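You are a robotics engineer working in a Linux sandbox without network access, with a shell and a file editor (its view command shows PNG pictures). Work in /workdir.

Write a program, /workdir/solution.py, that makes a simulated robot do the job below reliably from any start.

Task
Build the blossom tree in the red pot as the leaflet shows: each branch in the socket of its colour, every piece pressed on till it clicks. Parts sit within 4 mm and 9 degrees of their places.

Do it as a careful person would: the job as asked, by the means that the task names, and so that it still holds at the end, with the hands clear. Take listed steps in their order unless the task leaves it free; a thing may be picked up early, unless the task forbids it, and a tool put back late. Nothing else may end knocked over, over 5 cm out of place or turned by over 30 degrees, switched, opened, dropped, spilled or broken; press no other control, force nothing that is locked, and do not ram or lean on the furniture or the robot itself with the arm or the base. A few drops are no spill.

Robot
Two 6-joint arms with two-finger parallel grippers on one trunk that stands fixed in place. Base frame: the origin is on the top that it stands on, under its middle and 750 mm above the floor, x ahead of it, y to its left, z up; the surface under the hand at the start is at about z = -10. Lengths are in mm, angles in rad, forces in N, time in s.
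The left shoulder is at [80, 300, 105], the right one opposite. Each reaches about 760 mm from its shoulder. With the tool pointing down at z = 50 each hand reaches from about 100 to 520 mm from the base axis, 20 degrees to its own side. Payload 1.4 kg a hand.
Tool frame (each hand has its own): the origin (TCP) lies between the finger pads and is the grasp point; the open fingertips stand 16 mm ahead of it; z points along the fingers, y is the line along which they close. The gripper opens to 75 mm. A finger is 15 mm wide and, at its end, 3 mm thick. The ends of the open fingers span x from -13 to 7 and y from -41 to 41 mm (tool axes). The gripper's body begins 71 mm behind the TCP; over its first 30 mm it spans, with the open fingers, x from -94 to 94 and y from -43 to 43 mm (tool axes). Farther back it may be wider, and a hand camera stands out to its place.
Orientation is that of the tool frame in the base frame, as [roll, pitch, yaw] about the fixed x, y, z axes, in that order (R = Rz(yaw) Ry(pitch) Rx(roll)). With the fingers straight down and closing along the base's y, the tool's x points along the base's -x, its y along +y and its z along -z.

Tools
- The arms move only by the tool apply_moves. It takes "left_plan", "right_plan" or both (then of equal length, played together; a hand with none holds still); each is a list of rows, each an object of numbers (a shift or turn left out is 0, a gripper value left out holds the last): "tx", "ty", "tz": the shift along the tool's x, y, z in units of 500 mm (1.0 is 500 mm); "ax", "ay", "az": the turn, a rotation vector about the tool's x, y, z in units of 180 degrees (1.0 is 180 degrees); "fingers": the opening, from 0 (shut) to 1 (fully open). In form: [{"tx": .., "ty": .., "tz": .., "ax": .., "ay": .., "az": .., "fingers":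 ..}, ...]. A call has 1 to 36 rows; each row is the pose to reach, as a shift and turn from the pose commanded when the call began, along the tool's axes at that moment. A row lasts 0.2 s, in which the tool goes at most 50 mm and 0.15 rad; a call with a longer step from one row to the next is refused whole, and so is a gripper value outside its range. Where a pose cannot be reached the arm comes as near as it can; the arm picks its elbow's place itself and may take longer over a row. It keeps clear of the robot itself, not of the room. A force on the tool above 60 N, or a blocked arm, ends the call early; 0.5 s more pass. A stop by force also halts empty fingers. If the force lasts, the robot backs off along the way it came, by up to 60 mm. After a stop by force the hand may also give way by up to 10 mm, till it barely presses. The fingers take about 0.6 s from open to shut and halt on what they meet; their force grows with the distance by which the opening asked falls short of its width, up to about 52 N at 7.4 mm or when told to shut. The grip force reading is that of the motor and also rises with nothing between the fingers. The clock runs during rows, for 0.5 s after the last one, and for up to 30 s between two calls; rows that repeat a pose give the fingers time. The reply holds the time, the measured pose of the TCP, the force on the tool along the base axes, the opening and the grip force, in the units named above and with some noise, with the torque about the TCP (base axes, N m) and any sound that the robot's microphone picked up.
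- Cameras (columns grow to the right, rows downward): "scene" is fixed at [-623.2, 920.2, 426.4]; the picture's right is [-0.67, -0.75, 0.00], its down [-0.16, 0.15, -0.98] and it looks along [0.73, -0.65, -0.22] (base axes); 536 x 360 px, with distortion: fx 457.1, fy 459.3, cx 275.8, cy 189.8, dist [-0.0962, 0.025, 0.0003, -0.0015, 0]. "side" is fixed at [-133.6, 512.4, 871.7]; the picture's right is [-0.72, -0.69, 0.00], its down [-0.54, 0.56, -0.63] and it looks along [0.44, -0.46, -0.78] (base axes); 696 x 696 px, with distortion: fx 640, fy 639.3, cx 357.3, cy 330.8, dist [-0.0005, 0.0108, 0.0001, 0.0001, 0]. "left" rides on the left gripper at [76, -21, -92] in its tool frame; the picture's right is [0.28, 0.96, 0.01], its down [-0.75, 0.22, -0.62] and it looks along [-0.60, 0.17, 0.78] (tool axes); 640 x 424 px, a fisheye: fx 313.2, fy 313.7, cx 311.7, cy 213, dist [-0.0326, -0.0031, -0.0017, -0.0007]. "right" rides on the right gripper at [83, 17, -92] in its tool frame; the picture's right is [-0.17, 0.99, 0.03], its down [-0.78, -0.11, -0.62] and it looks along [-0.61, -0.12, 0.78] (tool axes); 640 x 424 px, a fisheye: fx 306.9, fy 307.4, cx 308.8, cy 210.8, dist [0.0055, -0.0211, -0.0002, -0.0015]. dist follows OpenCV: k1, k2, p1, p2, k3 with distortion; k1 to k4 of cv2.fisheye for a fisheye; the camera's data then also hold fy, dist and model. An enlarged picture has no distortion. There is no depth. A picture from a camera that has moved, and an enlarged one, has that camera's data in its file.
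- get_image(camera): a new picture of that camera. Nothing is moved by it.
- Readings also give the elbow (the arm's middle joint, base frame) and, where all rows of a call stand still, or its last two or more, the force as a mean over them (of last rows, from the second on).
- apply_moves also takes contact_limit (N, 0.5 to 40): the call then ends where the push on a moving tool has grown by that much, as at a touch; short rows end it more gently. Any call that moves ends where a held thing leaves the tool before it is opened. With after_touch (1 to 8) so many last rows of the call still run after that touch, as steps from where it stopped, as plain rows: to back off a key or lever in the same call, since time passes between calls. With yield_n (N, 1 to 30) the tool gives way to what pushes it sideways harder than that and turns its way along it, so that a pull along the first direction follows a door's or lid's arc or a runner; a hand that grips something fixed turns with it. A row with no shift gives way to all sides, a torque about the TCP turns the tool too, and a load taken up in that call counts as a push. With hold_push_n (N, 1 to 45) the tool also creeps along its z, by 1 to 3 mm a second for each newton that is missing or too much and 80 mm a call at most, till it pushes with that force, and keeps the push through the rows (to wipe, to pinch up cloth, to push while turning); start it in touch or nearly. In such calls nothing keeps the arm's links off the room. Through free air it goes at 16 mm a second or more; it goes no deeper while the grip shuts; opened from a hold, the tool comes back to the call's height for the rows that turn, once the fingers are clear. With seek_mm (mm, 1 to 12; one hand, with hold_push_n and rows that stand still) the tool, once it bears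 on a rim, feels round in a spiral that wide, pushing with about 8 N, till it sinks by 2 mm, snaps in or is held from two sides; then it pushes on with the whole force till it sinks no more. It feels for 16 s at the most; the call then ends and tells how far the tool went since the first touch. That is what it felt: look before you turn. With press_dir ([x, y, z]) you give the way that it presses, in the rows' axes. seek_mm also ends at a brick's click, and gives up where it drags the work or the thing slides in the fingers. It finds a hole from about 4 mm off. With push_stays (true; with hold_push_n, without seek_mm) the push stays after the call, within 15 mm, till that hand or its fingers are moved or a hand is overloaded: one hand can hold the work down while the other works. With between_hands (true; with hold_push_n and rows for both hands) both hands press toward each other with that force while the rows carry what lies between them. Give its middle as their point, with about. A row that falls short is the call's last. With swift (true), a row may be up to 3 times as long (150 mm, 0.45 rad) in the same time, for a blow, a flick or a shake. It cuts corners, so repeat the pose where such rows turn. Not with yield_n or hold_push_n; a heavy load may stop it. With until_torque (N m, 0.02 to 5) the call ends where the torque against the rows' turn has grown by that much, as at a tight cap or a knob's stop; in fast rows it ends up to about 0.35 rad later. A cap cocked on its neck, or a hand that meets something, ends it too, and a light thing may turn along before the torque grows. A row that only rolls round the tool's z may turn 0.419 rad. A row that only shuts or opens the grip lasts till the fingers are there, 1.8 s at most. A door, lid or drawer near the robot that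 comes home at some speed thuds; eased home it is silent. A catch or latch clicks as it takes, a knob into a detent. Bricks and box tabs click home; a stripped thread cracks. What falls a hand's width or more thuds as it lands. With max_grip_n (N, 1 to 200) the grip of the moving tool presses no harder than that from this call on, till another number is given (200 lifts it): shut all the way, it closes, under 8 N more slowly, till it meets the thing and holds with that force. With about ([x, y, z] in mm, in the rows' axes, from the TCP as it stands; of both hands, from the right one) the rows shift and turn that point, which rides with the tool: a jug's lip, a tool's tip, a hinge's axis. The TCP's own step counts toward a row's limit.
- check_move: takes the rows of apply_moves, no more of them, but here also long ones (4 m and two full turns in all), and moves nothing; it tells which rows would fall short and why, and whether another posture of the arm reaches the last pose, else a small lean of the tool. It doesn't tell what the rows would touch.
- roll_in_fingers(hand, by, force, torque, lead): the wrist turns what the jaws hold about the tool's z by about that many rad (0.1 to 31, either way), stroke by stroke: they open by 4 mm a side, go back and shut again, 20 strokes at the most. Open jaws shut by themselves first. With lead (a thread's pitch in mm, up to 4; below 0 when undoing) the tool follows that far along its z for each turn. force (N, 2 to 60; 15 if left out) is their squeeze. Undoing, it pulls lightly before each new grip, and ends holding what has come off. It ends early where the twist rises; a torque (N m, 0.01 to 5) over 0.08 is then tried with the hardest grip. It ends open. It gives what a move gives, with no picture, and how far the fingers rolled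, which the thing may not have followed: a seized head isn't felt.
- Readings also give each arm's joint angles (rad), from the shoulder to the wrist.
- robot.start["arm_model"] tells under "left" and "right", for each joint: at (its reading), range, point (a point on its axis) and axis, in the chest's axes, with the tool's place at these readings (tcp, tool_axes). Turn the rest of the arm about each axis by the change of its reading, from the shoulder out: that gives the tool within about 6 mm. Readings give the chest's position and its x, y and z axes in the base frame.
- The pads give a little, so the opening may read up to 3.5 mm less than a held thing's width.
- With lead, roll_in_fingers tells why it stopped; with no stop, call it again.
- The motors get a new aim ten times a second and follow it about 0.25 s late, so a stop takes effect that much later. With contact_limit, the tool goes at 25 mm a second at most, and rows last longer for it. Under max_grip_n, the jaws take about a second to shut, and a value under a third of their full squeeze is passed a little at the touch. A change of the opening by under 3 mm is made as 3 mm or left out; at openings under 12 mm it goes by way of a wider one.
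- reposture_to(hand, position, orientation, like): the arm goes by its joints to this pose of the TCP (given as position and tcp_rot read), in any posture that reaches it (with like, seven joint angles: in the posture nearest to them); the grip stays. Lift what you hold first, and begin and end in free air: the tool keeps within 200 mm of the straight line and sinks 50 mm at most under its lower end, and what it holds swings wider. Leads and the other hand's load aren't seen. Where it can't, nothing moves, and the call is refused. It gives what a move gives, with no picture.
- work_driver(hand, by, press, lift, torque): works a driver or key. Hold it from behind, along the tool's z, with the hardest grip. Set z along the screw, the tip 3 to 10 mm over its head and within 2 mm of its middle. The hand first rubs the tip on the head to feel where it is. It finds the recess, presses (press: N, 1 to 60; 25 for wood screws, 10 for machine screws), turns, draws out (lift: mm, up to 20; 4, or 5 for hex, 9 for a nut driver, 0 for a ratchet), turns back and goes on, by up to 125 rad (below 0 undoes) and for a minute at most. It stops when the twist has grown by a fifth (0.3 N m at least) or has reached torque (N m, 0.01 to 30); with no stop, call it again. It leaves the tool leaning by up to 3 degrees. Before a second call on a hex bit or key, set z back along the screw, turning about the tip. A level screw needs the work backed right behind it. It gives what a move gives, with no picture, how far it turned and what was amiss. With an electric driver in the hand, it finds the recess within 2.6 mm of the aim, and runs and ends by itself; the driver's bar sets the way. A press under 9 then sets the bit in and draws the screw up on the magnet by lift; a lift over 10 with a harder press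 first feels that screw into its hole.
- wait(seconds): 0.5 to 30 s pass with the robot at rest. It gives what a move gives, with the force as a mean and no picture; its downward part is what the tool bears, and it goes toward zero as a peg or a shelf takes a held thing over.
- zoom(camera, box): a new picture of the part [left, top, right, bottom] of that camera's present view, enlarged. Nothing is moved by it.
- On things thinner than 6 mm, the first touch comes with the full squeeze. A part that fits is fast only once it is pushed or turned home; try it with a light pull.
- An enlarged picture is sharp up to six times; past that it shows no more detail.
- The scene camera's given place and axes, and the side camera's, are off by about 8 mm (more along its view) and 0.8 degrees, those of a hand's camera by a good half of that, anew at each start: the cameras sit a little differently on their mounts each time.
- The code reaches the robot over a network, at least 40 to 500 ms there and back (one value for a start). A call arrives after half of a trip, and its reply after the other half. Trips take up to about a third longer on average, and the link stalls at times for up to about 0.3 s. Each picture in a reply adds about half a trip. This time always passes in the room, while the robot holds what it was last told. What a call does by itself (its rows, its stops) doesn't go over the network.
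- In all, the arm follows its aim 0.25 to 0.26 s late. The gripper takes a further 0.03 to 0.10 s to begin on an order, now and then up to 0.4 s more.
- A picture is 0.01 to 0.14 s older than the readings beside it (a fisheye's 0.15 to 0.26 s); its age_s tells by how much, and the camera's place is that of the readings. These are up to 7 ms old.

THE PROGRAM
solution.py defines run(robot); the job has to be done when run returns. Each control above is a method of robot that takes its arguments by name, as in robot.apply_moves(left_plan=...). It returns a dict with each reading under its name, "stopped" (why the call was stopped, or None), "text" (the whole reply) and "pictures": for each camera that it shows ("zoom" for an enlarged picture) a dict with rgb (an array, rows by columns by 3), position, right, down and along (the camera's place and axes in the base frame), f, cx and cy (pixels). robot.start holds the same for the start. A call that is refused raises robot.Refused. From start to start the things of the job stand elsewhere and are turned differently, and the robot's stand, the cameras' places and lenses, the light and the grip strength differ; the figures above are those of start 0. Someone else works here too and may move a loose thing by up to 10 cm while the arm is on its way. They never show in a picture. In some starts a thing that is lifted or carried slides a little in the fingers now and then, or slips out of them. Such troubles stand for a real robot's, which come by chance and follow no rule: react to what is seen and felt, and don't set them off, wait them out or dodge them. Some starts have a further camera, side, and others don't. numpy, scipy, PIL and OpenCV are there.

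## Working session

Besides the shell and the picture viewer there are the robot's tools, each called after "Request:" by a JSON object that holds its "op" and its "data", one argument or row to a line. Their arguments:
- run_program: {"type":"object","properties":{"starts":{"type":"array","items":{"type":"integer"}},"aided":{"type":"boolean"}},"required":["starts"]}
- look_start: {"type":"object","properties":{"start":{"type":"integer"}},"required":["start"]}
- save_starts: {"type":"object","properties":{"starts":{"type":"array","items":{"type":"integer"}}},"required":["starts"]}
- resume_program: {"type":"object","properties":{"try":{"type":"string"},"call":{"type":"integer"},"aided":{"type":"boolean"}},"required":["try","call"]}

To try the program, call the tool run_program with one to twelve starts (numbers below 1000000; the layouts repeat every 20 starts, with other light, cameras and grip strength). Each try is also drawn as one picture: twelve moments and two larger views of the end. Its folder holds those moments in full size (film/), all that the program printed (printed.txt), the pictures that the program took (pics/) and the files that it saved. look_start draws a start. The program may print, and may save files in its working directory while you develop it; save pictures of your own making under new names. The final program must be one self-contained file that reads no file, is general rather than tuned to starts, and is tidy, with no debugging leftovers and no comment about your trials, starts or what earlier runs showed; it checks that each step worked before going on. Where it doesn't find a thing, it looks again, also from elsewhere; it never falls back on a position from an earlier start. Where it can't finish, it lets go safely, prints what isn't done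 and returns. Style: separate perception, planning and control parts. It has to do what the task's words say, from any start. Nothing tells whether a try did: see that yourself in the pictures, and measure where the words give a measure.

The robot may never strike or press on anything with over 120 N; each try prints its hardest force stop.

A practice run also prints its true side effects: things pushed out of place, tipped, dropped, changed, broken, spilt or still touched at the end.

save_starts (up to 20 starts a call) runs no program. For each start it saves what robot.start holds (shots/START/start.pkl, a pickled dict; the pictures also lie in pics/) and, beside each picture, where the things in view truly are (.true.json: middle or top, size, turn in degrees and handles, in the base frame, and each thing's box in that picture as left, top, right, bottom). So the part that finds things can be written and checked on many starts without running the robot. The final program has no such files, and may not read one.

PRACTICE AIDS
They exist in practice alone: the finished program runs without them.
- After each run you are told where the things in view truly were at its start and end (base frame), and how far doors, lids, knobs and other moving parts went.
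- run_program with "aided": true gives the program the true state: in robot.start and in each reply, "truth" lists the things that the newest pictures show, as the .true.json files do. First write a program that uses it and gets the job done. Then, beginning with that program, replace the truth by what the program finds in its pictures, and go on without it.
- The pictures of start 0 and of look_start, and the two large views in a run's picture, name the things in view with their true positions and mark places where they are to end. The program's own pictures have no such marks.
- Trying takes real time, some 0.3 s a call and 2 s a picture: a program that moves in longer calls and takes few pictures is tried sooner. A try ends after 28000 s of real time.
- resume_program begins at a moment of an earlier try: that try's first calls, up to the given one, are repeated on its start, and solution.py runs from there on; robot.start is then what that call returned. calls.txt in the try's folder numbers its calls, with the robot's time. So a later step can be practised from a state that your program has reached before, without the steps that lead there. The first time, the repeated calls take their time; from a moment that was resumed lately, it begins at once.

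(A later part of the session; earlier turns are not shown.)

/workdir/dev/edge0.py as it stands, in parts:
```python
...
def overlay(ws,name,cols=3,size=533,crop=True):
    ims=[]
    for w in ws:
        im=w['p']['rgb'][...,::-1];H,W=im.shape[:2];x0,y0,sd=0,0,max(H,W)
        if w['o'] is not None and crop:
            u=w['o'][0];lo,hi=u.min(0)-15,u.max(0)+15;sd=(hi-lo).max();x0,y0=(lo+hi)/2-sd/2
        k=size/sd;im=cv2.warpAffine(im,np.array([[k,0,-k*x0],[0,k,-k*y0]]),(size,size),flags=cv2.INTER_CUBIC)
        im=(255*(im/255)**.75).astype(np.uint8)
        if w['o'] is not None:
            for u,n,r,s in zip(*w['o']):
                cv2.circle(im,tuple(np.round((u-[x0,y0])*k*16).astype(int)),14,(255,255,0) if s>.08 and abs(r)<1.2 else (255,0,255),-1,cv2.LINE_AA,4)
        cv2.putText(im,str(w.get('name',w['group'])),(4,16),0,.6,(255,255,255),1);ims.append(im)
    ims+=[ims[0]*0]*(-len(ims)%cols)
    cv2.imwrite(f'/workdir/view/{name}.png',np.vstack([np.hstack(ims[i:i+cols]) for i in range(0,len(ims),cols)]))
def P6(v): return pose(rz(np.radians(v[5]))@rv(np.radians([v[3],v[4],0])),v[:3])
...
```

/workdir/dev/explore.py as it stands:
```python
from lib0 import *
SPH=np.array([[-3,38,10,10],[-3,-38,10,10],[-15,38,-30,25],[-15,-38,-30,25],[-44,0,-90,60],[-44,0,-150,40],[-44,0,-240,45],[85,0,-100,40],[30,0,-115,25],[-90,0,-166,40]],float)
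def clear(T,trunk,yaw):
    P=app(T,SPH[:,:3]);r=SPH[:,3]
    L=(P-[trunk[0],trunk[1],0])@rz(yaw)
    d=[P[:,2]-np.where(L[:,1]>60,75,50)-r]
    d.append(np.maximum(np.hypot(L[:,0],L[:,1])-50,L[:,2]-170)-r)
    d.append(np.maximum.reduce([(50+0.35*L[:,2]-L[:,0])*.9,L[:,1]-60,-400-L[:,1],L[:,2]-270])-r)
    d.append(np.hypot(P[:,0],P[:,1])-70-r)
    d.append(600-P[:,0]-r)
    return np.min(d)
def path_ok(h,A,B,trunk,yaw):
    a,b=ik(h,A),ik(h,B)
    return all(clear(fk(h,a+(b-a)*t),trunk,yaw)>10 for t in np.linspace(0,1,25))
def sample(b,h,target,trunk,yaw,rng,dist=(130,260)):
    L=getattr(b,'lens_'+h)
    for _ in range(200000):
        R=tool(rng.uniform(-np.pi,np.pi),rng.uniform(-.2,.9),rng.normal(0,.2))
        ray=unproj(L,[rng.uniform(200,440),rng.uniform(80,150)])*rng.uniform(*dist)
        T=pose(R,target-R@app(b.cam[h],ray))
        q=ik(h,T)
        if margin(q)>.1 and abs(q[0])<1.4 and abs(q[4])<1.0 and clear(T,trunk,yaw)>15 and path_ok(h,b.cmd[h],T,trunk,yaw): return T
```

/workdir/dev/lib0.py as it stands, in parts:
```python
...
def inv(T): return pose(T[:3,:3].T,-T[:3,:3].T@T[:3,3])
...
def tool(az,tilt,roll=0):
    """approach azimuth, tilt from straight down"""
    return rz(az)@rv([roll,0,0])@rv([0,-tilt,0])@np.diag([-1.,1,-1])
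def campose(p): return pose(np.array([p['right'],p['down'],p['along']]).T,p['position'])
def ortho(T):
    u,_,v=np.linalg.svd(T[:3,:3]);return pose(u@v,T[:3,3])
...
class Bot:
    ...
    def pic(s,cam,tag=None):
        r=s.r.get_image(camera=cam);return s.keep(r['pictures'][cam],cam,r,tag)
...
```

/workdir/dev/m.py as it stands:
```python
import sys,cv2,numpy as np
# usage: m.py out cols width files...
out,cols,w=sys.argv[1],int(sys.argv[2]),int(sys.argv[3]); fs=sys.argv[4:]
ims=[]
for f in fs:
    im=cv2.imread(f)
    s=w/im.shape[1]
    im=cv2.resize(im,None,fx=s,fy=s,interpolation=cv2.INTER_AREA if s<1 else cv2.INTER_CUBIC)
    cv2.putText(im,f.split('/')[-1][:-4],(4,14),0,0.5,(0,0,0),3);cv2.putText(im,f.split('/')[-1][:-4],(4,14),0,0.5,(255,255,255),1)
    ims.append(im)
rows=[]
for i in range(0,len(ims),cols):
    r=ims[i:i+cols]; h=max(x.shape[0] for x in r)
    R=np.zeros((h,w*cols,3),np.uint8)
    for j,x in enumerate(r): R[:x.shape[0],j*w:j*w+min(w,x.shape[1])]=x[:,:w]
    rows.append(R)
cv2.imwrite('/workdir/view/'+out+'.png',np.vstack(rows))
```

Request:
{"op": "run_program", "data": {
  "starts": [0],
  "aided": true
}}

```text
start 0: the program ran to its end; ended at 128 s after 74 calls; force stops 0; side effects: none; picture: runs/010_start0/film.png
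truly, at the start (base frame, mm): tree trunk middle [414.0, 143.0, 73.0], turned -88.0 degrees; red banded branch middle [276.0, 419.0, 30.0], turned -60.0 degrees; blue banded branch middle [373.0, 289.0, 30.0], turned 67.0 degrees; white banded branch middle [369.0, 429.0, 30.0], turned -136.0 degrees; green banded branch middle [280.0, 294.0, 30.0], turned 140.0 degrees; yellow blossom middle [305.0, -120.0, 11.0], turned -82.0 degrees; yellow blossom middle [405.0, -253.0, 11.0], turned -94.0 degrees; yellow blossom middle [298.0, -240.0, 11.0], turned -99.0 degrees; yellow blossom middle [371.0, -357.0, 11.0], turned -71.0 degrees; green leaf sprig middle [280.0, -304.0, 11.0], turned -97.0 degrees; yellow blossom middle [414.0, -118.0, 11.0], turned -102.0 degrees; yellow blossom middle [305.0, -185.0, 11.0], turned -88.0 degrees; green leaf sprig middle [330.0, -307.0, 11.0], turned -79.0 degrees; yellow blossom middle [342.0, -247.0, 11.0], turned -94.0 degrees; yellow blossom middle [426.0, -294.0, 11.0], turned -78.0 degrees; green leaf sprig middle [352.0, -183.0, 11.0], turned -91.0 degrees
truly, at the end (base frame, mm): tree trunk middle [414.0, 143.0, 73.0], turned -88.0 degrees; red banded branch middle [276.0, 419.0, 30.0], turned -60.0 degrees; blue banded branch middle [373.0, 289.0, 30.0], turned 67.0 degrees; white banded branch middle [369.0, 429.0, 30.0], turned -136.0 degrees; green banded branch middle [280.0, 294.0, 30.0], turned 140.0 degrees; yellow blossom middle [305.0, -120.0, 11.0], turned -82.0 degrees; yellow blossom middle [405.0, -253.0, 11.0], turned -94.0 degrees; yellow blossom middle [298.0, -240.0, 11.0], turned -99.0 degrees; yellow blossom middle [371.0, -357.0, 11.0], turned -71.0 degrees; green leaf sprig middle [280.0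, -304.0, 11.0], turned -97.0 degrees; yellow blossom middle [414.0, -118.0, 11.0], turned -102.0 degrees; yellow blossom middle [307.0, -188.0, 11.0], turned -90.0 degrees; green leaf sprig middle [330.0, -307.0, 11.0], turned -79.0 degrees; yellow blossom middle [342.0, -247.0, 11.0], turned -94.0 degrees; yellow blossom middle [426.0, -294.0, 11.0], turned -78.0 degrees; green leaf sprig middle [352.0, -183.0, 11.0], turned -91.0 degrees
```

```bash
cd /workdir; cat runs/010*/o.txt; python3 dev/m.py a 4 400 runs/010*/pics/*zoom.png; cat $(ls runs/010*/pics/*zoom.json | head -1)
```

```text
touch p[271.3 -20.   10.7] dq[ 0.17  0.25  0.37 -0.49  0.06 -0.27] F[-0.59 -0.77  3.79 -0.06  0.   -0.04] tau[-0.04 -1.11 -0.75 -0.04 -0.05  0.02] None
F5 p[270.9 -20.4  10.4] dq[-0.01  1.11  1.16  2.12  0.01 -0.01] F[-0.4  -0.39  4.06 -0.06  0.02  0.03] tau[ 0.06 -1.23 -0.96 -0.14  0.01 -0.03] None
[ 0.01  0.07 -0.09  0.25 -0.01  0.01]
F10 p[270.6 -21.2   9.6] dq[ 0.04  2.22  2.2   4.37 -0.05  0.08] F[-0.5   0.42  8.39  0.01 -0.07 -0.02] tau[ 0.21 -2.82 -2.57 -0.74  0.06  0.02] None
[-0.04  0.15 -0.05  0.36  0.05 -0.08]
F20 p[269.1 -22.8   7.5] dq[-0.05  4.26  4.48  8.51  0.07  0.09] F[-0.79  0.37 18.14 -0.01 -0.14 -0.02] tau[ 0.28 -5.99 -5.36 -1.44  0.02 -0.  ] None
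[ 0.05  0.48 -0.17  0.95 -0.06 -0.1 ]
F30 p[265.9 -26.1   1. ] dq[-0.14  6.03  5.97 13.41  0.06  0.11] F[ 1.61  2.56 24.85 -0.03 -0.16 -0.01] tau[ 0.08 -8.4  -8.32 -2.59 -0.1  -0.05] None
[ 0.14  1.07  0.49  0.79 -0.04 -0.12]
F38 p[265.1 -26.6  -0. ] dq[-0.21  7.79  7.68 17.06  0.04  0.25] F[ 0.45  3.24 31.38  0.08 -0.27  0.02] tau[  0.56 -10.62 -10.25  -3.15   0.11  -0.03] None
[ 0.21  1.21  0.5   0.93 -0.02 -0.26]
F20 p[269.1 -22.8   7.4] dq[-0.07  4.32  4.34  8.7   0.08  0.18] F[-0.64  0.17 19.2   0.04 -0.08 -0.02] tau[ 0.19 -6.34 -5.66 -1.52  0.05  0.02] None
[ 0.07  0.42 -0.03  0.76 -0.07 -0.19]
F0 p[271.6 -20.1  10.9] dq[-0.1  -0.07  0.18 -0.22  0.32 -0.03] F[-1.16 -2.02  0.16  0.07  0.   -0.01] tau[-0.11  0.11  0.72  0.46 -0.02  0.02] None
[ 0.1   0.07 -0.18  0.22 -0.32  0.03]
60 p[270.6 -21.6  86.7] dq[ 0.13 -0.16 -0.52  0.41  0.24 -0.06] F[-0.2  -0.73 -1.95 -0.01 -0.02 -0.03] tau[-0.13  0.65  0.83  0.32 -0.08  0.  ] None
touch p[270.9 -18.8  11.9] dq[-0.12  0.35  0.53 -0.54  0.16 -0.06] F[ 0.4  -0.43  3.93 -0.06 -0.09  0.01] tau[-0.19 -1.3  -0.93 -0.04  0.08  0.01] None
F5 p[271.4 -19.3  11.1] dq[ 0.04  1.03  0.86  0.02 -1.85 -0.37] F[-2.2  -0.44  3.97 -0.02 -0.05  0.01] tau[ 0.53 -1.13 -0.27  0.42  0.43  0.1 ] None
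[-0.04  0.13 -0.04  0.02 -0.15 -0.16]
F10 p[271.6 -20.   10.3] dq[ 0.04  2.14  1.62  0.08 -3.6  -0.9 ] F[-1.56  0.02  8.6  -0.01 -0.02 -0.02] tau[ 0.42 -2.68 -1.57  0.25  0.74  0.22] None
[-0.04  0.18  0.02  0.01 -0.38 -0.15]
F20 p[271.4 -20.4   8.7] dq[-0.01  4.38  3.03  0.43 -7.41 -1.96] F[-0.5   1.17 17.9  -0.03 -0.01 -0.02] tau[ 0.37 -5.82 -4.18 -0.09  1.36  0.39] None
[ 0.01  0.27  0.24 -0.26 -0.56 -0.16]
F30 p[269.9 -22.2   6.1] dq[ -0.03   6.31   4.61   0.18 -11.23  -2.91] F[-0.08  2.1  26.16 -0.05  0.13  0.01] tau[ 0.47 -8.41 -6.15 -0.11  2.05  0.58] None
[ 0.03  0.65  0.3   0.07 -0.72 -0.26]
F38 p[268.8 -23.1   1.7] dq[ -0.16   7.73   5.5    0.73 -14.15  -3.77] F[ 0.74  2.87 32.49 -0.03  0.07  0.03] tau[  0.42 -10.58  -7.91  -0.37   2.43   0.64] None
[ 0.16  1.1   0.71 -0.41 -0.99 -0.24]
F20 p[271.6 -20.5   8.6] dq[ 0.02  4.3   3.11  0.35 -7.41 -1.92] F[-1.13  0.72 17.7  -0.07  0.    0.  ] tau[ 0.47 -5.65 -3.83  0.13  1.35  0.39] None
[-0.02  0.34  0.16 -0.18 -0.56 -0.19]
F0 p[270.8 -18.4  12. ] dq[-0.05  0.07 -0.07  0.15  0.   -0.06] F[ 0.53 -0.43  0.48  0.01  0.1   0.  ] tau[-0.24 -0.1  -0.08  0.04  0.    0.03] None
[ 0.05 -0.07  0.07 -0.15 -0.    0.06]
60 p[270.  -20.5  86.3] dq[ 0.01 -0.56 -0.09  0.05  0.1   0.1 ] F[-0.72 -0.26 -1.8   0.01 -0.04  0.  ] tau[ 0.15  0.56  0.6   0.12 -0.09 -0.04] None{"position": [241.9, -145.5, 168.3], "right": [-0.456, 0.8875, -0.0669], "down": [0.8027, 0.4426, 0.3999], "along": [0.3844, 0.1287, -0.9141], "f": 1730.3, "cx": 272.6, "cy": 327.6, "age_s": 0.227}
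```

View /workdir/view/a.png

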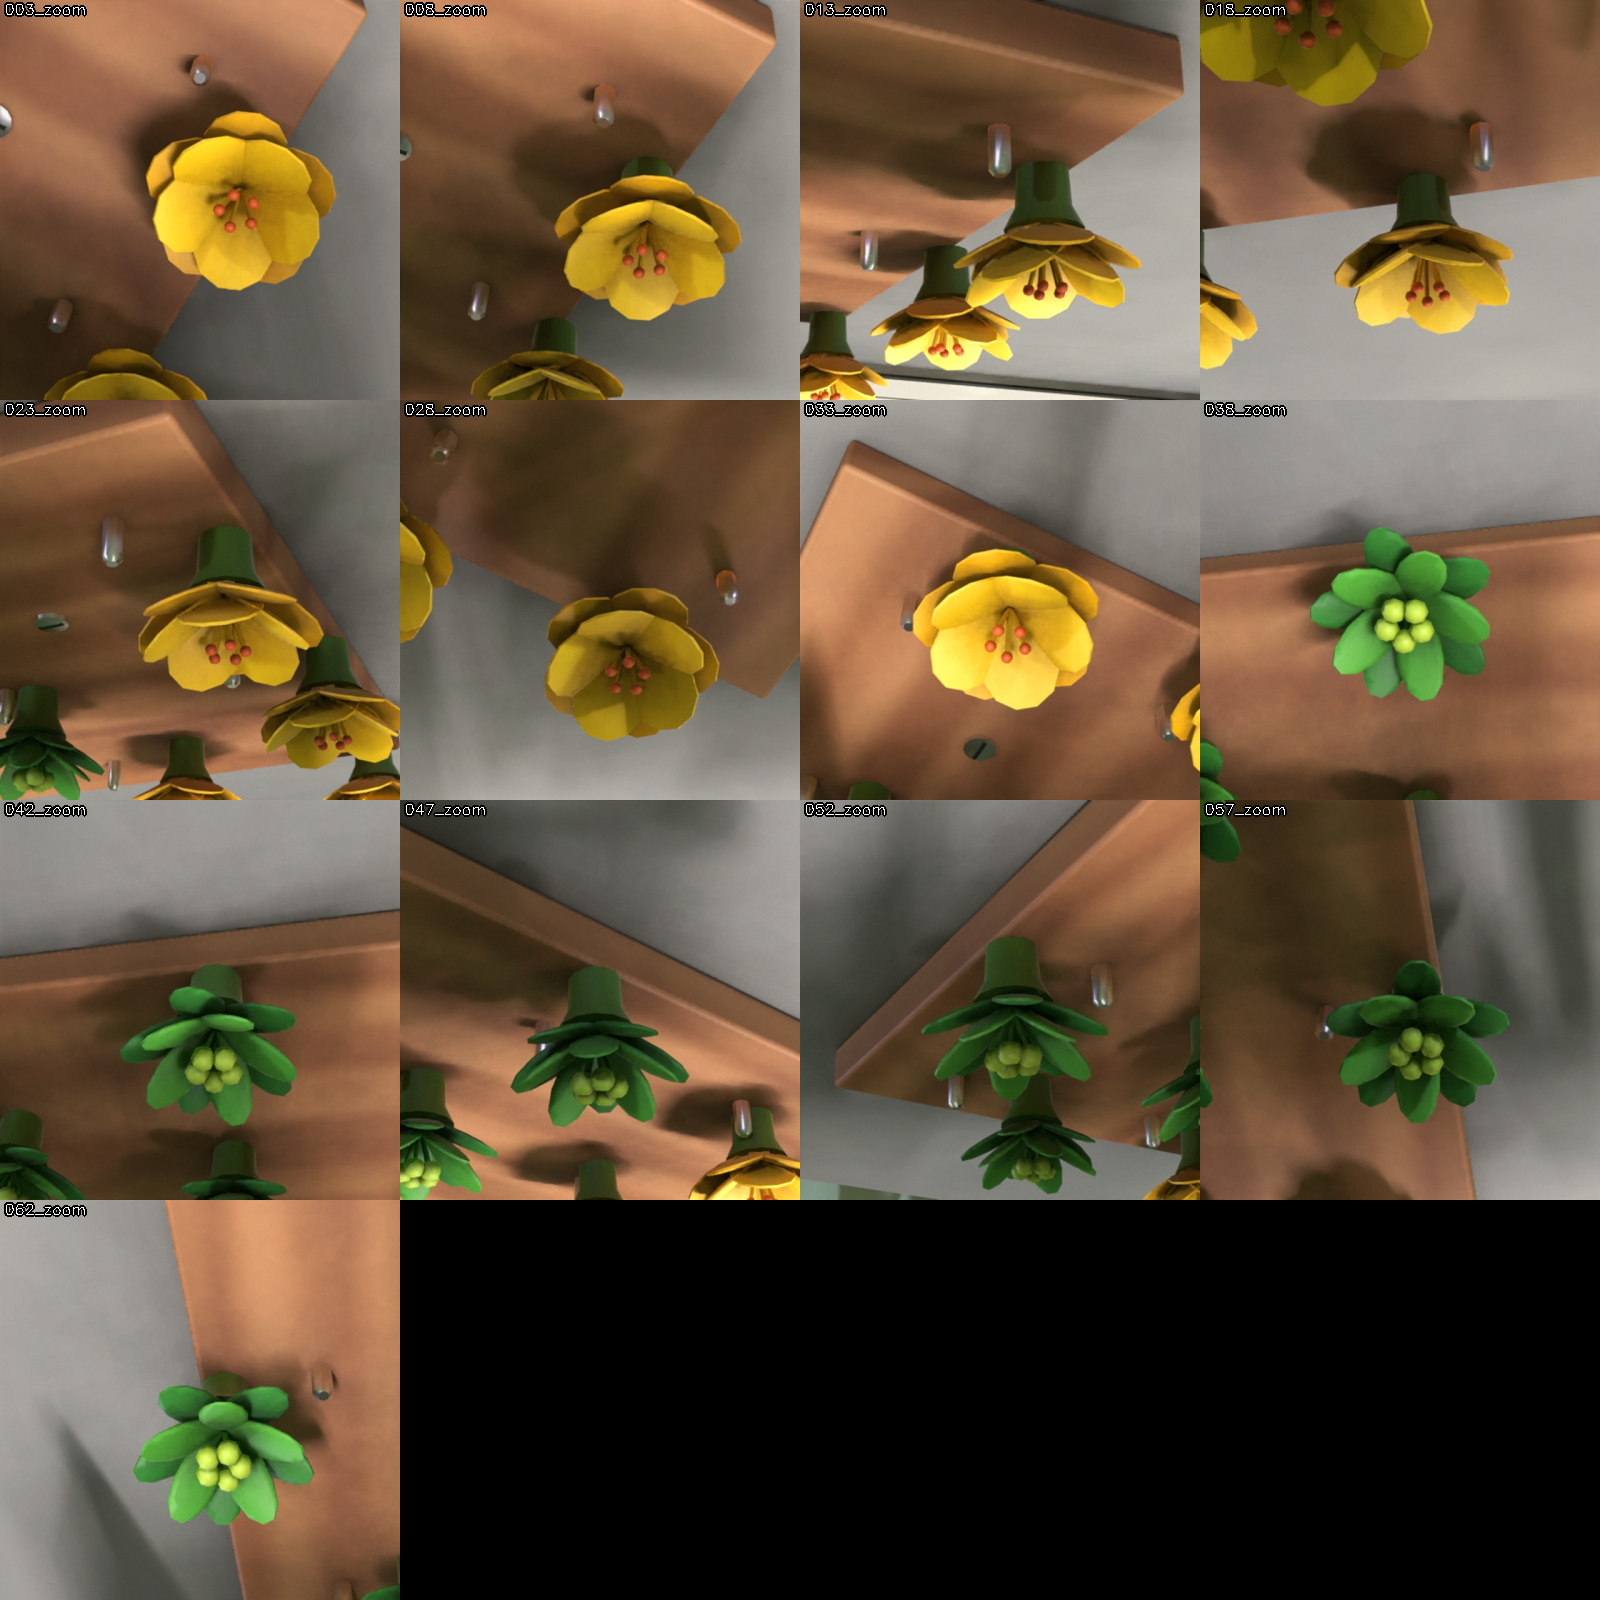

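```bash
mkdir -p /workdir/src; cd /workdir/src; cat > 00_geometry.py <<'E'
"""Builds the blossom tree in the red pot.

Parts of this file: geometry, the robot's and the kit's shapes, perception, planning, control
and the job itself.  Lengths are in mm, angles in rad and forces in N.
"""
import cv2
import numpy as np
from scipy.interpolate import CubicSpline
from scipy.spatial.distance import cdist
from scipy.spatial.transform import Rotation

# ======================================================================================
# Geometry
# ======================================================================================

DEG = np.pi / 180
X, Y, Z = np.eye(3)
norm = np.linalg.norm


def turn(vector):
    return Rotation.from_rotvec(vector).as_matrix()


def turn_vector(matrix):
    return Rotation.from_matrix(matrix[..., :3, :3]).as_rotvec()


def skew(v):
    return np.array([[0, -v[2], v[1]], [v[2], 0, -v[0]], [-v[1], v[0], 0]])


def about(axis, angle):
    """Rotation matrices about a unit axis, for one angle or many."""
    k, angle = skew(axis), np.asarray(angle, float)[..., None, None]
    return np.eye(3) + np.sin(angle) * k + (1 - np.cos(angle)) * (k @ k)


def pose(rotation=np.eye(3), at=(0, 0, 0)):
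    at = np.asarray(at, float)
    out = np.zeros(np.broadcast_shapes(rotation.shape[:-2], at.shape[:-1]) + (4, 4))
    out[..., :3, :3], out[..., :3, 3], out[..., 3, 3] = rotation, at, 1
    return out


def upright(at, yaw=0.0):
    return pose(about(Z, yaw), at)


def small_pose(step):
    return pose(turn(step[3:]), step[:3])


def inverse(frame):
    return pose(frame[:3, :3].T, -frame[:3, :3].T @ frame[:3, 3])


def carry(frame, points):
    """Points given in a frame (or in each of many), in the axes that the frame is given in."""
    if frame.ndim == 2:
        return np.asarray(points) @ frame[:3, :3].T + frame[:3, 3]
    return points @ frame[..., :3, :3].swapaxes(-1, -2) + frame[..., None, :3, 3]


def raised(frame, height):
    return pose(at=np.multiply.outer(height, Z)) @ frame


def adjoint(frame):
    """Takes a small motion (shift, turn) in a frame's own axes to the outer axes."""
    out = np.zeros((6, 6))
    out[:3, :3] = out[3:, 3:] = frame[:3, :3]
    out[:3, 3:] = skew(frame[:3, 3]) @ frame[:3, :3]
    return out


def between(start, end, shares):
    """Poses on the straight way from start to end."""
    shares = np.asarray(shares, float)[:, None]
    spin = turn(shares * turn_vector(end[:3, :3] @ start[:3, :3].T))
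    return pose(spin @ start[:3, :3], start[:3, 3] + shares * (end - start)[:3, 3])


def yaw_of(frame):
    return np.arctan2(frame[1, 0], frame[0, 0])


def lean_of(frame):
    return np.arccos(np.clip(frame[2, 2], -1, 1))


def unit(v):
    return v / norm(v, axis=-1, keepdims=True)


def ring(count, phase=0.0):
    angles = phase + np.arange(count) * 2 * np.pi / count
    return np.c_[np.cos(angles), np.sin(angles), np.zeros(count)]
E
cat > 10_robot.py <<'E'
# ======================================================================================
# The robot's shape
# ======================================================================================

SHOULDERS = {"left": np.array([60, 300, 105.1]), "right": np.array([60, -300, 105.1])}
JOINT_AXES = np.array([Z, Y, Y, Y, Z, X])
JOINT_POINTS = np.array([[0, 0, 0], [20, 0, 0], [20, 0, 264], [265, 0, 324], [339, 0, 324],
                         [339, 0, 324.0]])
TOOL_AT_ZERO = pose(about(Y, np.pi / 2), [505.3, 0, 280])
JOINT_LOW = np.array([-2.58, -1.535, -1.33, -1.535, -1.535, -2.059])
JOINT_HIGH = np.array([2.58, 2.059, 1.483, 1.535, 1.535, 2.059])
JOINT_STIFFNESS = np.array([80, 80, 80, 10, 10, 10]) * 1000.0  # N mm / rad
JOINT_FRICTION = np.array([0.17, 0.28, 0.3, 0.3, 0.25, 0.25]) * DEG  # as a lag behind the aim
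LINK_MASSES = [(1, 1.4, [20, 0, 132]), (2, 1.0, [140, 0, 315]), (3, 0.45, [320, 0, 350]),
               (4, 0.4, [370, 0, 324]), (5, 0.7, [420, 0, 315])]
FULL_OPENING = 75.0


def links(joints):
    """How each link has moved from the zero posture, in the shoulder's frame."""
    out, frame = [], np.eye(4)
    for i, (axis, point) in enumerate(zip(JOINT_AXES, JOINT_POINTS)):
        rotation = about(axis, joints[..., i])
        frame = frame @ pose(rotation, point - rotation @ point)
        out.append(frame)
    return out


def tool_pose(joints):
    return links(joints)[-1] @ TOOL_AT_ZERO


def joint_twists(joints):
    """The motion that a turn of each joint causes, as columns, about the shoulder's origin."""
    return np.array([adjoint(frame) @ np.r_[np.cross(point, axis), axis]
                     for frame, axis, point in zip(links(joints), JOINT_AXES, JOINT_POINTS)]).T


def joint_torques(joints, point, force):
    return joint_twists(joints).T @ np.r_[force, np.cross(point, force)]


def weight_torques(joints):
    """What the arm's own weight puts on each joint, in N m."""
    frames, twists, out = links(joints), joint_twists(joints), np.zeros(6)
    for link, mass, centre in LINK_MASSES:
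        force = -9.81e-3 * mass * Z
        load = np.r_[force, np.cross(carry(frames[link], centre), force)]
        out[:link + 1] += (twists.T @ load)[:link + 1]
    return out


def joints_for(tool):
    """Elbow-up joint angles for tool poses in the shoulder's frame; NaN where out of reach."""
    wrist = tool[..., :3, 3] + tool[..., :3, :3] @ np.array([-44, 0, -166.3])
    swing = np.arctan2(wrist[..., 1], wrist[..., 0])
    m = about(Z, -swing) @ tool[..., :3, :3] @ TOOL_AT_ZERO[:3, :3].T
    pitch = np.arctan2(-m[..., 2, 0], m[..., 0, 0])
    out = np.hypot(wrist[..., 0], wrist[..., 1]) - 74 * np.cos(pitch) - 20
    up = wrist[..., 2] + 74 * np.sin(pitch)
    upper, fore, span = 264, np.hypot(245, 60), np.hypot(out, up)
    with np.errstate(invalid="ignore"):
        rise = np.arctan2(up, out) + np.arccos((upper**2 + span**2 - fore**2) / (2 * upper * span))
    shoulder = np.pi / 2 - rise
    elbow = (np.arctan2(60, 245) - shoulder
             - np.arctan2(up - upper * np.sin(rise), out - upper * np.cos(rise)))
    return np.stack([swing, shoulder, elbow, pitch - shoulder - elbow,
                     np.arcsin(np.clip(m[..., 1, 0], -1, 1)),
                     np.arctan2(-m[..., 1, 2], m[..., 1, 1])], -1)


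def joint_room(joints):
    """Distance to the nearest joint limit; negative beyond it or out of reach."""
    return np.nan_to_num(np.minimum(joints - JOINT_LOW, JOINT_HIGH - joints).min(-1), nan=-1)


def tool_turn(heading, tilt, roll=0.0):
    """Fingers down, then tilted to point towards the heading and rolled about it."""
    return about(Z, heading) @ about(X, roll) @ about(Y, -tilt) @ np.diag([-1.0, 1, -1])


def ball_row(start, end, count):
    """Balls (x, y, z, radius) from one to another."""
    return np.linspace(start, end, count)


LINK_BALLS = [
    ball_row([0, 0, -80, 60], [15, 0, 0, 62], 3),
    ball_row([20, 0, 45, 48], [20, 0, 264, 48], 7),
    np.vstack([[[20, 0, 264, 58], [60, 0, 310, 52]],
               ball_row([100, 0, 324, 42], [265, 0, 324, 44], 6)]),
    ball_row([300, 0, 350, 44], [339, 0, 380, 46], 2),
    ball_row([339, 0, 324, 44], [390, 0, 324, 38], 3),
]
# Sections of a finger: z, front x, back x, thickness.
FINGER_SECTIONS = np.array([[16, 7, -5, 2.7], [-11, 7, -29, 6.3], [-41, 7, -56, 15],
                            [-72, 7, -94, 24]])


def finger_solids(opening):
    solids = []
    for side in (1, -1):
        rims = [np.array([[x, side * (opening / 2 + y), z] for x in (front, back)
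                          for y in (0, thick)]) for z, front, back, thick in FINGER_SECTIONS]
        solids += [(colour, np.vstack(rims[i:i + 2]))
                   for i, colour in enumerate(("finger", "robot", "robot"))]
    return solids


def hand_balls(opening, camera_at):
    """Balls that cover the fingers, the gripper's body and the camera, in the tool's frame."""
    rows = []
    for z in (14.5, 11.5, 8, 4, -1, -7, -14, -22, -32, -44, -60):
        front, back, thick = (np.interp(-z, -FINGER_SECTIONS[:, 0], FINGER_SECTIONS[:, i])
                              for i in (1, 2, 3))
        r, count = thick / 2, int((front - back) / (1.3 * thick)) + 1
        for y in (opening / 2 + r, -opening / 2 - r):
            rows.append(ball_row([front - r, y, z, 1.15 * r], [back + r, y, z, 1.15 * r], count))
    rows += [ball_row([x, -32, -86, 20], [x, 32, -86, 20], 4) for x in (-10, -44, -78)]
    lens = np.r_[camera_at + [8, 0, -8], 20]
    rows += [ball_row([5, 0, -105, 12], lens - [12, 0, 5, 7], 5), [lens]]
    return np.vstack(rows)
E
cat > 20_kit.py <<'E'
# ======================================================================================
# The kit's shapes, at nominal size; the true size is one common factor that is measured
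# ======================================================================================

# Hue of each material: log(red / green), log(blue / green) and the spread of both.
HUES = {
    "bark": (0.36, -0.30, 0.16, 0.2), "pin": (-0.1, -0.85, 0.15, 0.35),
    "red": (1.5, 0.1, 0.6, 0.5), "blue": (-0.6, 0.9, 0.45, 0.45),
    "green": (-0.9, -0.75, 0.45, 0.45), "white": (0.03, -0.05, 0.12, 0.15),
    "stem": (-0.4, -0.9, 0.35, 0.45), "petal": (0.3, -2.2, 0.2, 0.9),
    "leaf": (-0.8, -0.9, 0.45, 0.5), "dark": (0.2, -0.25, 0.25, 0.3),
    "finger": (0.05, 0, 0.2, 0.2),
}
MATERIALS = list(HUES) + ["robot", "plain"]  # the last two only hide what lies behind them


class Shape:
    """Convex solids for the cameras, balls and boxes for the planner, and colour probes.

    A probe (point, material, weight) tells what a search should or should not see at a point.
    """

    def __init__(self, solids, balls=(), boxes=(), probes=()):
        self.materials = np.array([MATERIALS.index(material) for material, _ in solids])
        self.points = np.vstack([points for _, points in solids])
        self.starts = np.cumsum([0] + [len(points) for _, points in solids])
        self.centre = (self.points.min(0) + self.points.max(0)) / 2
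        self.size = 2 * norm(self.points - self.centre, axis=1).max()
        self.balls = np.vstack(balls) if len(balls) else np.zeros((0, 4))
        self.boxes, self.probes = list(boxes), list(probes)


def lathe(profile, at=(0, 0, 0)):
    return np.vstack([1.008 * r * ring(20) + z * Z for r, z in profile]) + at


def block(levels, frame=np.eye(4)):
    return carry(frame, [[i * x, j * y, z] for x, y, z in levels for i in (1, -1) for j in (1, -1)])


def oval(levels, count=72):
    rim = ring(count)
    rim /= (abs(rim) ** 3.94).sum(1, keepdims=True) ** (1 / 3.94)
    return np.vstack([rim * [x, y, 0] + z * Z for x, y, z in levels])


def box(low, high):
    """A box for the planner: its middle's frame and its half sizes."""
    return pose(at=np.add(low, high) / 2), np.subtract(high, low) / 2


def limb(knots, pieces, material="bark"):
    """Solids and balls of a bent limb through knots (x, y, z, radius)."""
    curve = CubicSpline(np.linspace(0, 1, len(knots)), knots)
    shares = np.linspace(0, 1, pieces + 1)
    along = unit(curve(shares, 1)[:, :3])
    u = unit(np.cross(along, np.cross(along[0], along[-1] + [0.013, 0.017, 0.01])))
    rims = [c[:3] + 1.008 * c[3] * ring(20) @ np.array([a, b, Z])
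            for c, a, b in zip(curve(shares), u, np.cross(along, u))]
    return ([(material, np.vstack(rims[i:i + 2])) for i in range(pieces)],
            curve(np.linspace(0, 1, 2 * pieces)))


PIN_HEIGHT = 8.8


def twig(knots, pin, end_radius, pieces=6):
    """A limb that ends in a collar with an upright pin."""
    solids, balls = limb(np.vstack([knots, [*(pin - 4.5 * Z), end_radius]]), pieces)
    solids += [("pin", lathe([(1.95, 0), (1.95, 6.4), (1.56, 7.8), (0.88, PIN_HEIGHT)], pin)),
               ("bark", lathe([(4.0, -4.5), (4.45, -1.6), (4.45, 0)], pin))]
    probes = [(b[:3], "bark", 0.3) for b in balls[1::2]] + [(pin + 4 * Z, "pin", 1.0)]
    return solids, np.vstack([balls, [*(pin - 2 * Z), 5], [*(pin + 6 * Z), 3]]), probes


BRANCH_LENGTHS = {"red": 100.6, "blue": 95.7, "white": 88.75, "green": 82.9}
BRANCH_PINS = {"tip": (100, 0, 38.6), "left": (48.8, 26.5, 44.7), "right": (49.5, -27.6, 32.7)}
BRANCH_LIMBS = {
    "tip": [(6.25, -0.25, 9.5, 5.07), (16.7, 1.84, 11.0, 5.25), (35.6, 1.55, 12.7, 4.58),
            (58, -3.1, 13.1, 4.32), (84, -0.7, 16.85, 3.78)],
    "left": [(29.1, 2.9, 12.9, 4.04), (42.9, 19.6, 22.9, 3.47)],
    "right": [(29.7, 0.6, 12.3, 3.96), (43.4, -19.25, 11.1, 3.51)],
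}
BRANCH_PEG, BRANCH_CUBE_TOP, BRANCH_IN_RACK = 15.0, 14.7, 20.5


def branch_pin(colour, name):
    return np.multiply(BRANCH_PINS[name], [BRANCH_LENGTHS[colour] / 100, 1, 1])


def branch_shape(colour):
    """The origin is under the middle of the coloured cube; x runs outwards along the limb."""
    stretch = np.array([BRANCH_LENGTHS[colour] / 100, 1, 1, 1])
    solids = [(colour, block([(6.74, 6.44, 0), (6.74, 6.44, 12.4), (4.5, 4.2, BRANCH_CUBE_TOP)]))]
    balls = [[0, 0, 7, 9.5], ball_row([0, 0, -4, 5], [0, 0, 4 - BRANCH_PEG, 5], 2)]
    probes = [(3.5 * side + 9 * Z, colour, 1.0) for side in ring(4)]
    probes += [(20 * side + 7 * Z, colour, -0.3) for side in ring(6)]
    for name, knots in BRANCH_LIMBS.items():
        part = twig(knots * stretch, branch_pin(colour, name), 3.18, 10 if name == "tip" else 6)
        solids, balls, probes = solids + part[0], balls + [part[1]], probes + part[2]
    probes += [(np.array([x, y, 14]) * stretch[:3], "bark", -0.5)
               for x in (14, 72, 84) for y in (-13, 13)]
    return Shape(solids, balls, probes=probes)


TRUNK_STEM = [(1.7, 6.4, 4.8, 10.1), (-1.35, -3.2, 26.7, 10.8), (-1.0, 0, 48.8, 9.5),
              (1.4, 3.0, 70.8, 8.5), (-2.3, -5.0, 92.7, 5.4)]
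CROWN_PINS = {"left": np.array([-6.94, 23.97, 129.63]), "right": np.array([-4.3, -24.36, 117.88])}
CROWN_LIMBS = {"left": [(0.1, -0.16, 89.9, 5.5), (-4.7, 16.3, 108.1, 4.3)],
               "right": [(-0.1, -2.0, 89.1, 5.4), (-3.1, -17.9, 98.2, 4.4)]}
SOCKETS = {"red": upright((-15.04, -26.43, 37.32), -119.2 * DEG),
           "blue": upright((-12.27, 28.08, 47.09), 113.5 * DEG),
           "white": upright((22.02, -20.84, 62.86), -43.5 * DEG),
           "green": upright((23.21, 19.98, 72.6), 40.4 * DEG)}
TRUNK_PEG, TRUNK_IN_STAND = 20.0, 23.6


def trunk_shape():
    """The origin is under the middle of the foot; the axes are those of the pot."""
    solids, stem = limb(TRUNK_STEM, 10)
    solids.append(("bark", lathe([(15, 0), (13, 7.6)])))
    balls = [stem, np.c_[9 * ring(8) + 4 * Z, np.full(8, 6)],
             ball_row([0, 0, -5, 8], [0, 0, 6 - TRUNK_PEG, 8], 2)]
    probes = [(b[:3], "bark", 0.3) for b in stem[::2]]
    for name, knots in CROWN_LIMBS.items():
        part = twig(knots, CROWN_PINS[name], 2.84)
        solids, balls, probes = solids + part[0], balls + [part[1]], probes + part[2]
    for colour, seat in SOCKETS.items():
        x, y, z = seat[:3, 3]
        solids.append((colour, block([(7.5, 6.6, -17.6), (8.1, 7.15, -16.6), (8.1, 7.15, -0.7),
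                                      (7.4, 6.5, 0)], seat)))
        stub = limb([(0.2 * x, 0.2 * y, z - 30, 5.5), (0.6 * x, 0.6 * y, z - 27, 5),
                     (x, y, z - 21, 4)], 3, "plain")
        solids += stub[0]
        balls += [stub[1], [x, y, z - 9, 11.5]]
        probes += [(seat[:3, 3] - 7 * Z + 4 * side, colour, 0.5) for side in ring(4)]
    return Shape(solids, balls, probes=probes)


POT_HEIGHT = 42.85


def pot_shape():
    """The origin is on top of the socket; the front, with the yellow mark, faces along -x."""
    solids = [("red", oval([(61.6, 83.57, 0.07), (62.76, 84.74, -1.03), (62.4, 84.37, -6.86)])),
              ("red", oval([(59.8, 82.9, -5.6), (49.25, 66.6, -POT_HEIGHT)])),
              ("dark", block([(10.8, 13.4, -1), (10.8, 13.4, 0)]))]
    probes = [(p, "red", 1.0) for p in oval([(57, 79, 0)], 24)]
    probes += [(p, "red", -0.7) for p in oval([(71, 93, 0)], 24)]
    probes += [(p, "white", 0.7) for p in oval([(42, 64, 0), (25, 35, 0)], 12)]
    return Shape(solids, boxes=[box((-62, -84, -POT_HEIGHT), (62, 84, 1))], probes=probes)


# Rings of five petals: distance and height of a petal's middle, half length, half width, slope,
# and the turn of the ring.
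PETALS = {"blossom": [(7.7, 14.5, 8, 6.5, 0.45, 0.0), (6.5, 17.5, 8, 6.5, 0.65, 0.628)],
          "sprig": [(7.7, 14.5, 8, 3.7, 0.45, 0.0), (6.5, 17.5, 8, 3.7, 0.65, 0.628)]}
FLOWER_STEM = [(4.2, 0), (4.4, 6), (6, 11)]
FLOWER_HEIGHT, FLOWER_RADIUS, BOARD_HEIGHT = 22.5, 15.0, 10.0


def flower_shape(kind):
    """The origin is under the middle of the stem."""
    material = "petal" if kind == "blossom" else "leaf"
    solids = [("stem", lathe(FLOWER_STEM[i:i + 2])) for i in range(len(FLOWER_STEM) - 1)]
    for out, up, length, width, slope, phase in PETALS[kind]:
        petal = np.vstack([ring(10) * [length, width, 0] + z * Z for z in (-0.35, 0.35)])
        petal = carry(pose(about(Y, -slope), (out, 0, up)), petal)
        solids += [(material, petal @ about(Z, phase + k * 72 * DEG).T) for k in range(5)]
    balls = [[0, 0, 4, 5.5], [0, 0, 14, 8], np.c_[10 * ring(10) + 18 * Z, np.full(10, 5.5)]]
    probes = [(8 * side + 18 * Z, material, 1.0) for side in ring(10)]
    probes += [(21 * side + 18 * Z, material, -0.5) for side in ring(10)]
    return Shape(solids, balls, probes=probes)
E
cat > 30_perception.py <<'E'
# ======================================================================================
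# Perception: one Kalman filter holds the errors of both arms and the poses of all things.
# It is fed by the outlines of the things in the pictures of the hands' cameras.
# ======================================================================================


class Belief:
    """What is known of the arms and the things, with the covariance of its errors."""

    def __init__(self):
        self.cov = np.zeros((0, 0))
        self.scale, self.scale_index = 1.0, self.reserve([0.05]).start
        self.table, self.table_index = -5.0, self.reserve([6.0]).start
        self.arms, self.things = [], []

    def reserve(self, spreads):
        old = len(self.cov)
        self.cov = np.pad(self.cov, (0, len(spreads)))
        self.cov[old:, old:] = np.diag(np.square(spreads))
        return slice(old, len(self.cov))

    def loosen(self, index, spreads):
        self.cov[index, index] += np.diag(np.square(spreads))

    def fade(self, index, share):
        self.cov[index] *= share
        self.cov[:, index] *= share

    def nudge(self, step):
        self.scale += step[self.scale_index]
        self.table += step[self.table_index]
        for item in self.arms + self.things:
            item.nudge(step)

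    def snapshot(self):
        state = dict(vars(self), cov=self.cov.copy(), things=list(self.things))
        return [(self, state)] + [(item, dict(vars(item))) for item in self.arms + self.things]

    def restore(self, snapshot):
        for item, state in snapshot:
            vars(item).update(state)
        self.cov, self.things = self.cov.copy(), list(self.things)

    def solve(self, rows, weight, pull, taken):
        """One step of an iterated update; gives the whole correction and the new covariance."""
        spread = self.cov @ rows.T
        gain = spread @ np.linalg.inv(np.eye(len(rows)) + weight @ rows @ spread)
        cov = self.cov - gain @ weight @ spread.T
        return gain @ (pull + weight @ rows @ taken), (cov + cov.T) / 2

    def add(self, name, shape, frame, height):
        thing = Thing(self, name, shape)
        self.things.append(thing)
        thing.stand(frame, height)
        return thing


class Arm:
    """Where an arm and its camera truly are, given what its motors read."""

    SLACK = 0.09 * DEG

    def __init__(self, belief, side, mount, reading):
        self.belief, self.side, self.reading = belief, side, reading
        self.base, self.mount, self.opening = pose(at=SHOULDERS[side]), mount, FULL_OPENING
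        self.offset, self.slack = np.zeros(6), np.zeros(6)
        self.sag = np.array([0, 0.08, 0.1, 0.35, 0.5, 0.5]) * DEG
        self.base_index = belief.reserve([10, 10, 10, DEG, DEG, DEG])
        self.mount_index = belief.reserve([4, 4, 5, 0.6 * DEG, 0.6 * DEG, 0.6 * DEG])
        self.offset_index = belief.reserve(np.array([1, 1, 1, 4, 3, 5]) * DEG)
        self.sag_index = belief.reserve(np.array([0, 0.06, 0.08, 0.3, 0.4, 0.4]) * DEG)
        self.slack_index = belief.reserve(np.full(6, self.SLACK))
        self.load = weight_torques(reading)

    def read(self, reading, opening):
        """Takes in new motor readings; the unexplained part of the error fades with motion."""
        share = np.exp(-norm(reading - self.reading) / 0.3 - 0.03)
        self.belief.fade(self.slack_index, share)
        self.belief.loosen(self.slack_index, np.full(6, self.SLACK * np.sqrt(1 - share**2)))
        self.slack = self.slack * share
        self.reading, self.opening, self.load = reading, opening, weight_torques(reading)

    def nudge(self, step):
        self.base = self.base @ small_pose(step[self.base_index])
        self.mount = self.mount @ small_pose(step[self.mount_index])
        self.offset = self.offset + step[self.offset_index]
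        self.sag = self.sag + step[self.sag_index]
        self.slack = self.slack + step[self.slack_index]

    def joints(self):
        return self.reading + self.offset + self.sag * self.load + self.slack

    def reading_for(self, joints):
        rough = joints - self.offset - self.slack
        return rough - self.sag * weight_torques(rough)

    def joints_for(self, tool):
        return joints_for(inverse(self.base) @ tool)

    def room(self, joints):
        return joint_room(joints - self.offset)

    def pose(self):
        return self.base @ tool_pose(self.joints())

    def camera(self):
        return self.pose() @ self.mount

    def motion(self):
        """How the tool moves with each error of the belief."""
        out = np.zeros((6, len(self.belief.cov)))
        twists = adjoint(self.base) @ joint_twists(self.joints())
        out[:, self.base_index] = adjoint(self.base)
        out[:, self.offset_index] = out[:, self.slack_index] = twists
        out[:, self.sag_index] = twists * self.load
        return out

    def camera_motion(self):
        out = self.motion()
        out[:, self.mount_index] = adjoint(self.camera())
        return out


class Thing:
    """A part whose pose is kept relative to its holder: the room (None), an arm or a part."""

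    def __init__(self, belief, name, shape):
        self.belief, self.name, self.shape = belief, name, shape
        self.holder, self.local, self.index = None, np.eye(4), belief.reserve(np.zeros(6))

    def nudge(self, step):
        self.local = self.local @ small_pose(step[self.index])

    def pose(self):
        return self.local if self.holder is None else self.holder.pose() @ self.local

    def point(self, nominal):
        return carry(self.pose(), self.belief.scale * np.asarray(nominal, float))

    def centre(self):
        return self.point(self.shape.centre)

    def root(self):
        return self.holder.root() if isinstance(self.holder, Thing) else self

    def motion(self):
        size = (6, len(self.belief.cov))
        out = np.zeros(size) if self.holder is None else self.holder.motion()
        out[:, self.index] = adjoint(self.pose())
        return out

    def put(self, holder, local, spreads):
        self.holder, self.local = holder, local
        self.belief.fade(self.index, 0)
        self.belief.loosen(self.index, spreads)

    def stand(self, frame, height, shift=4.0, spin=4 * DEG):
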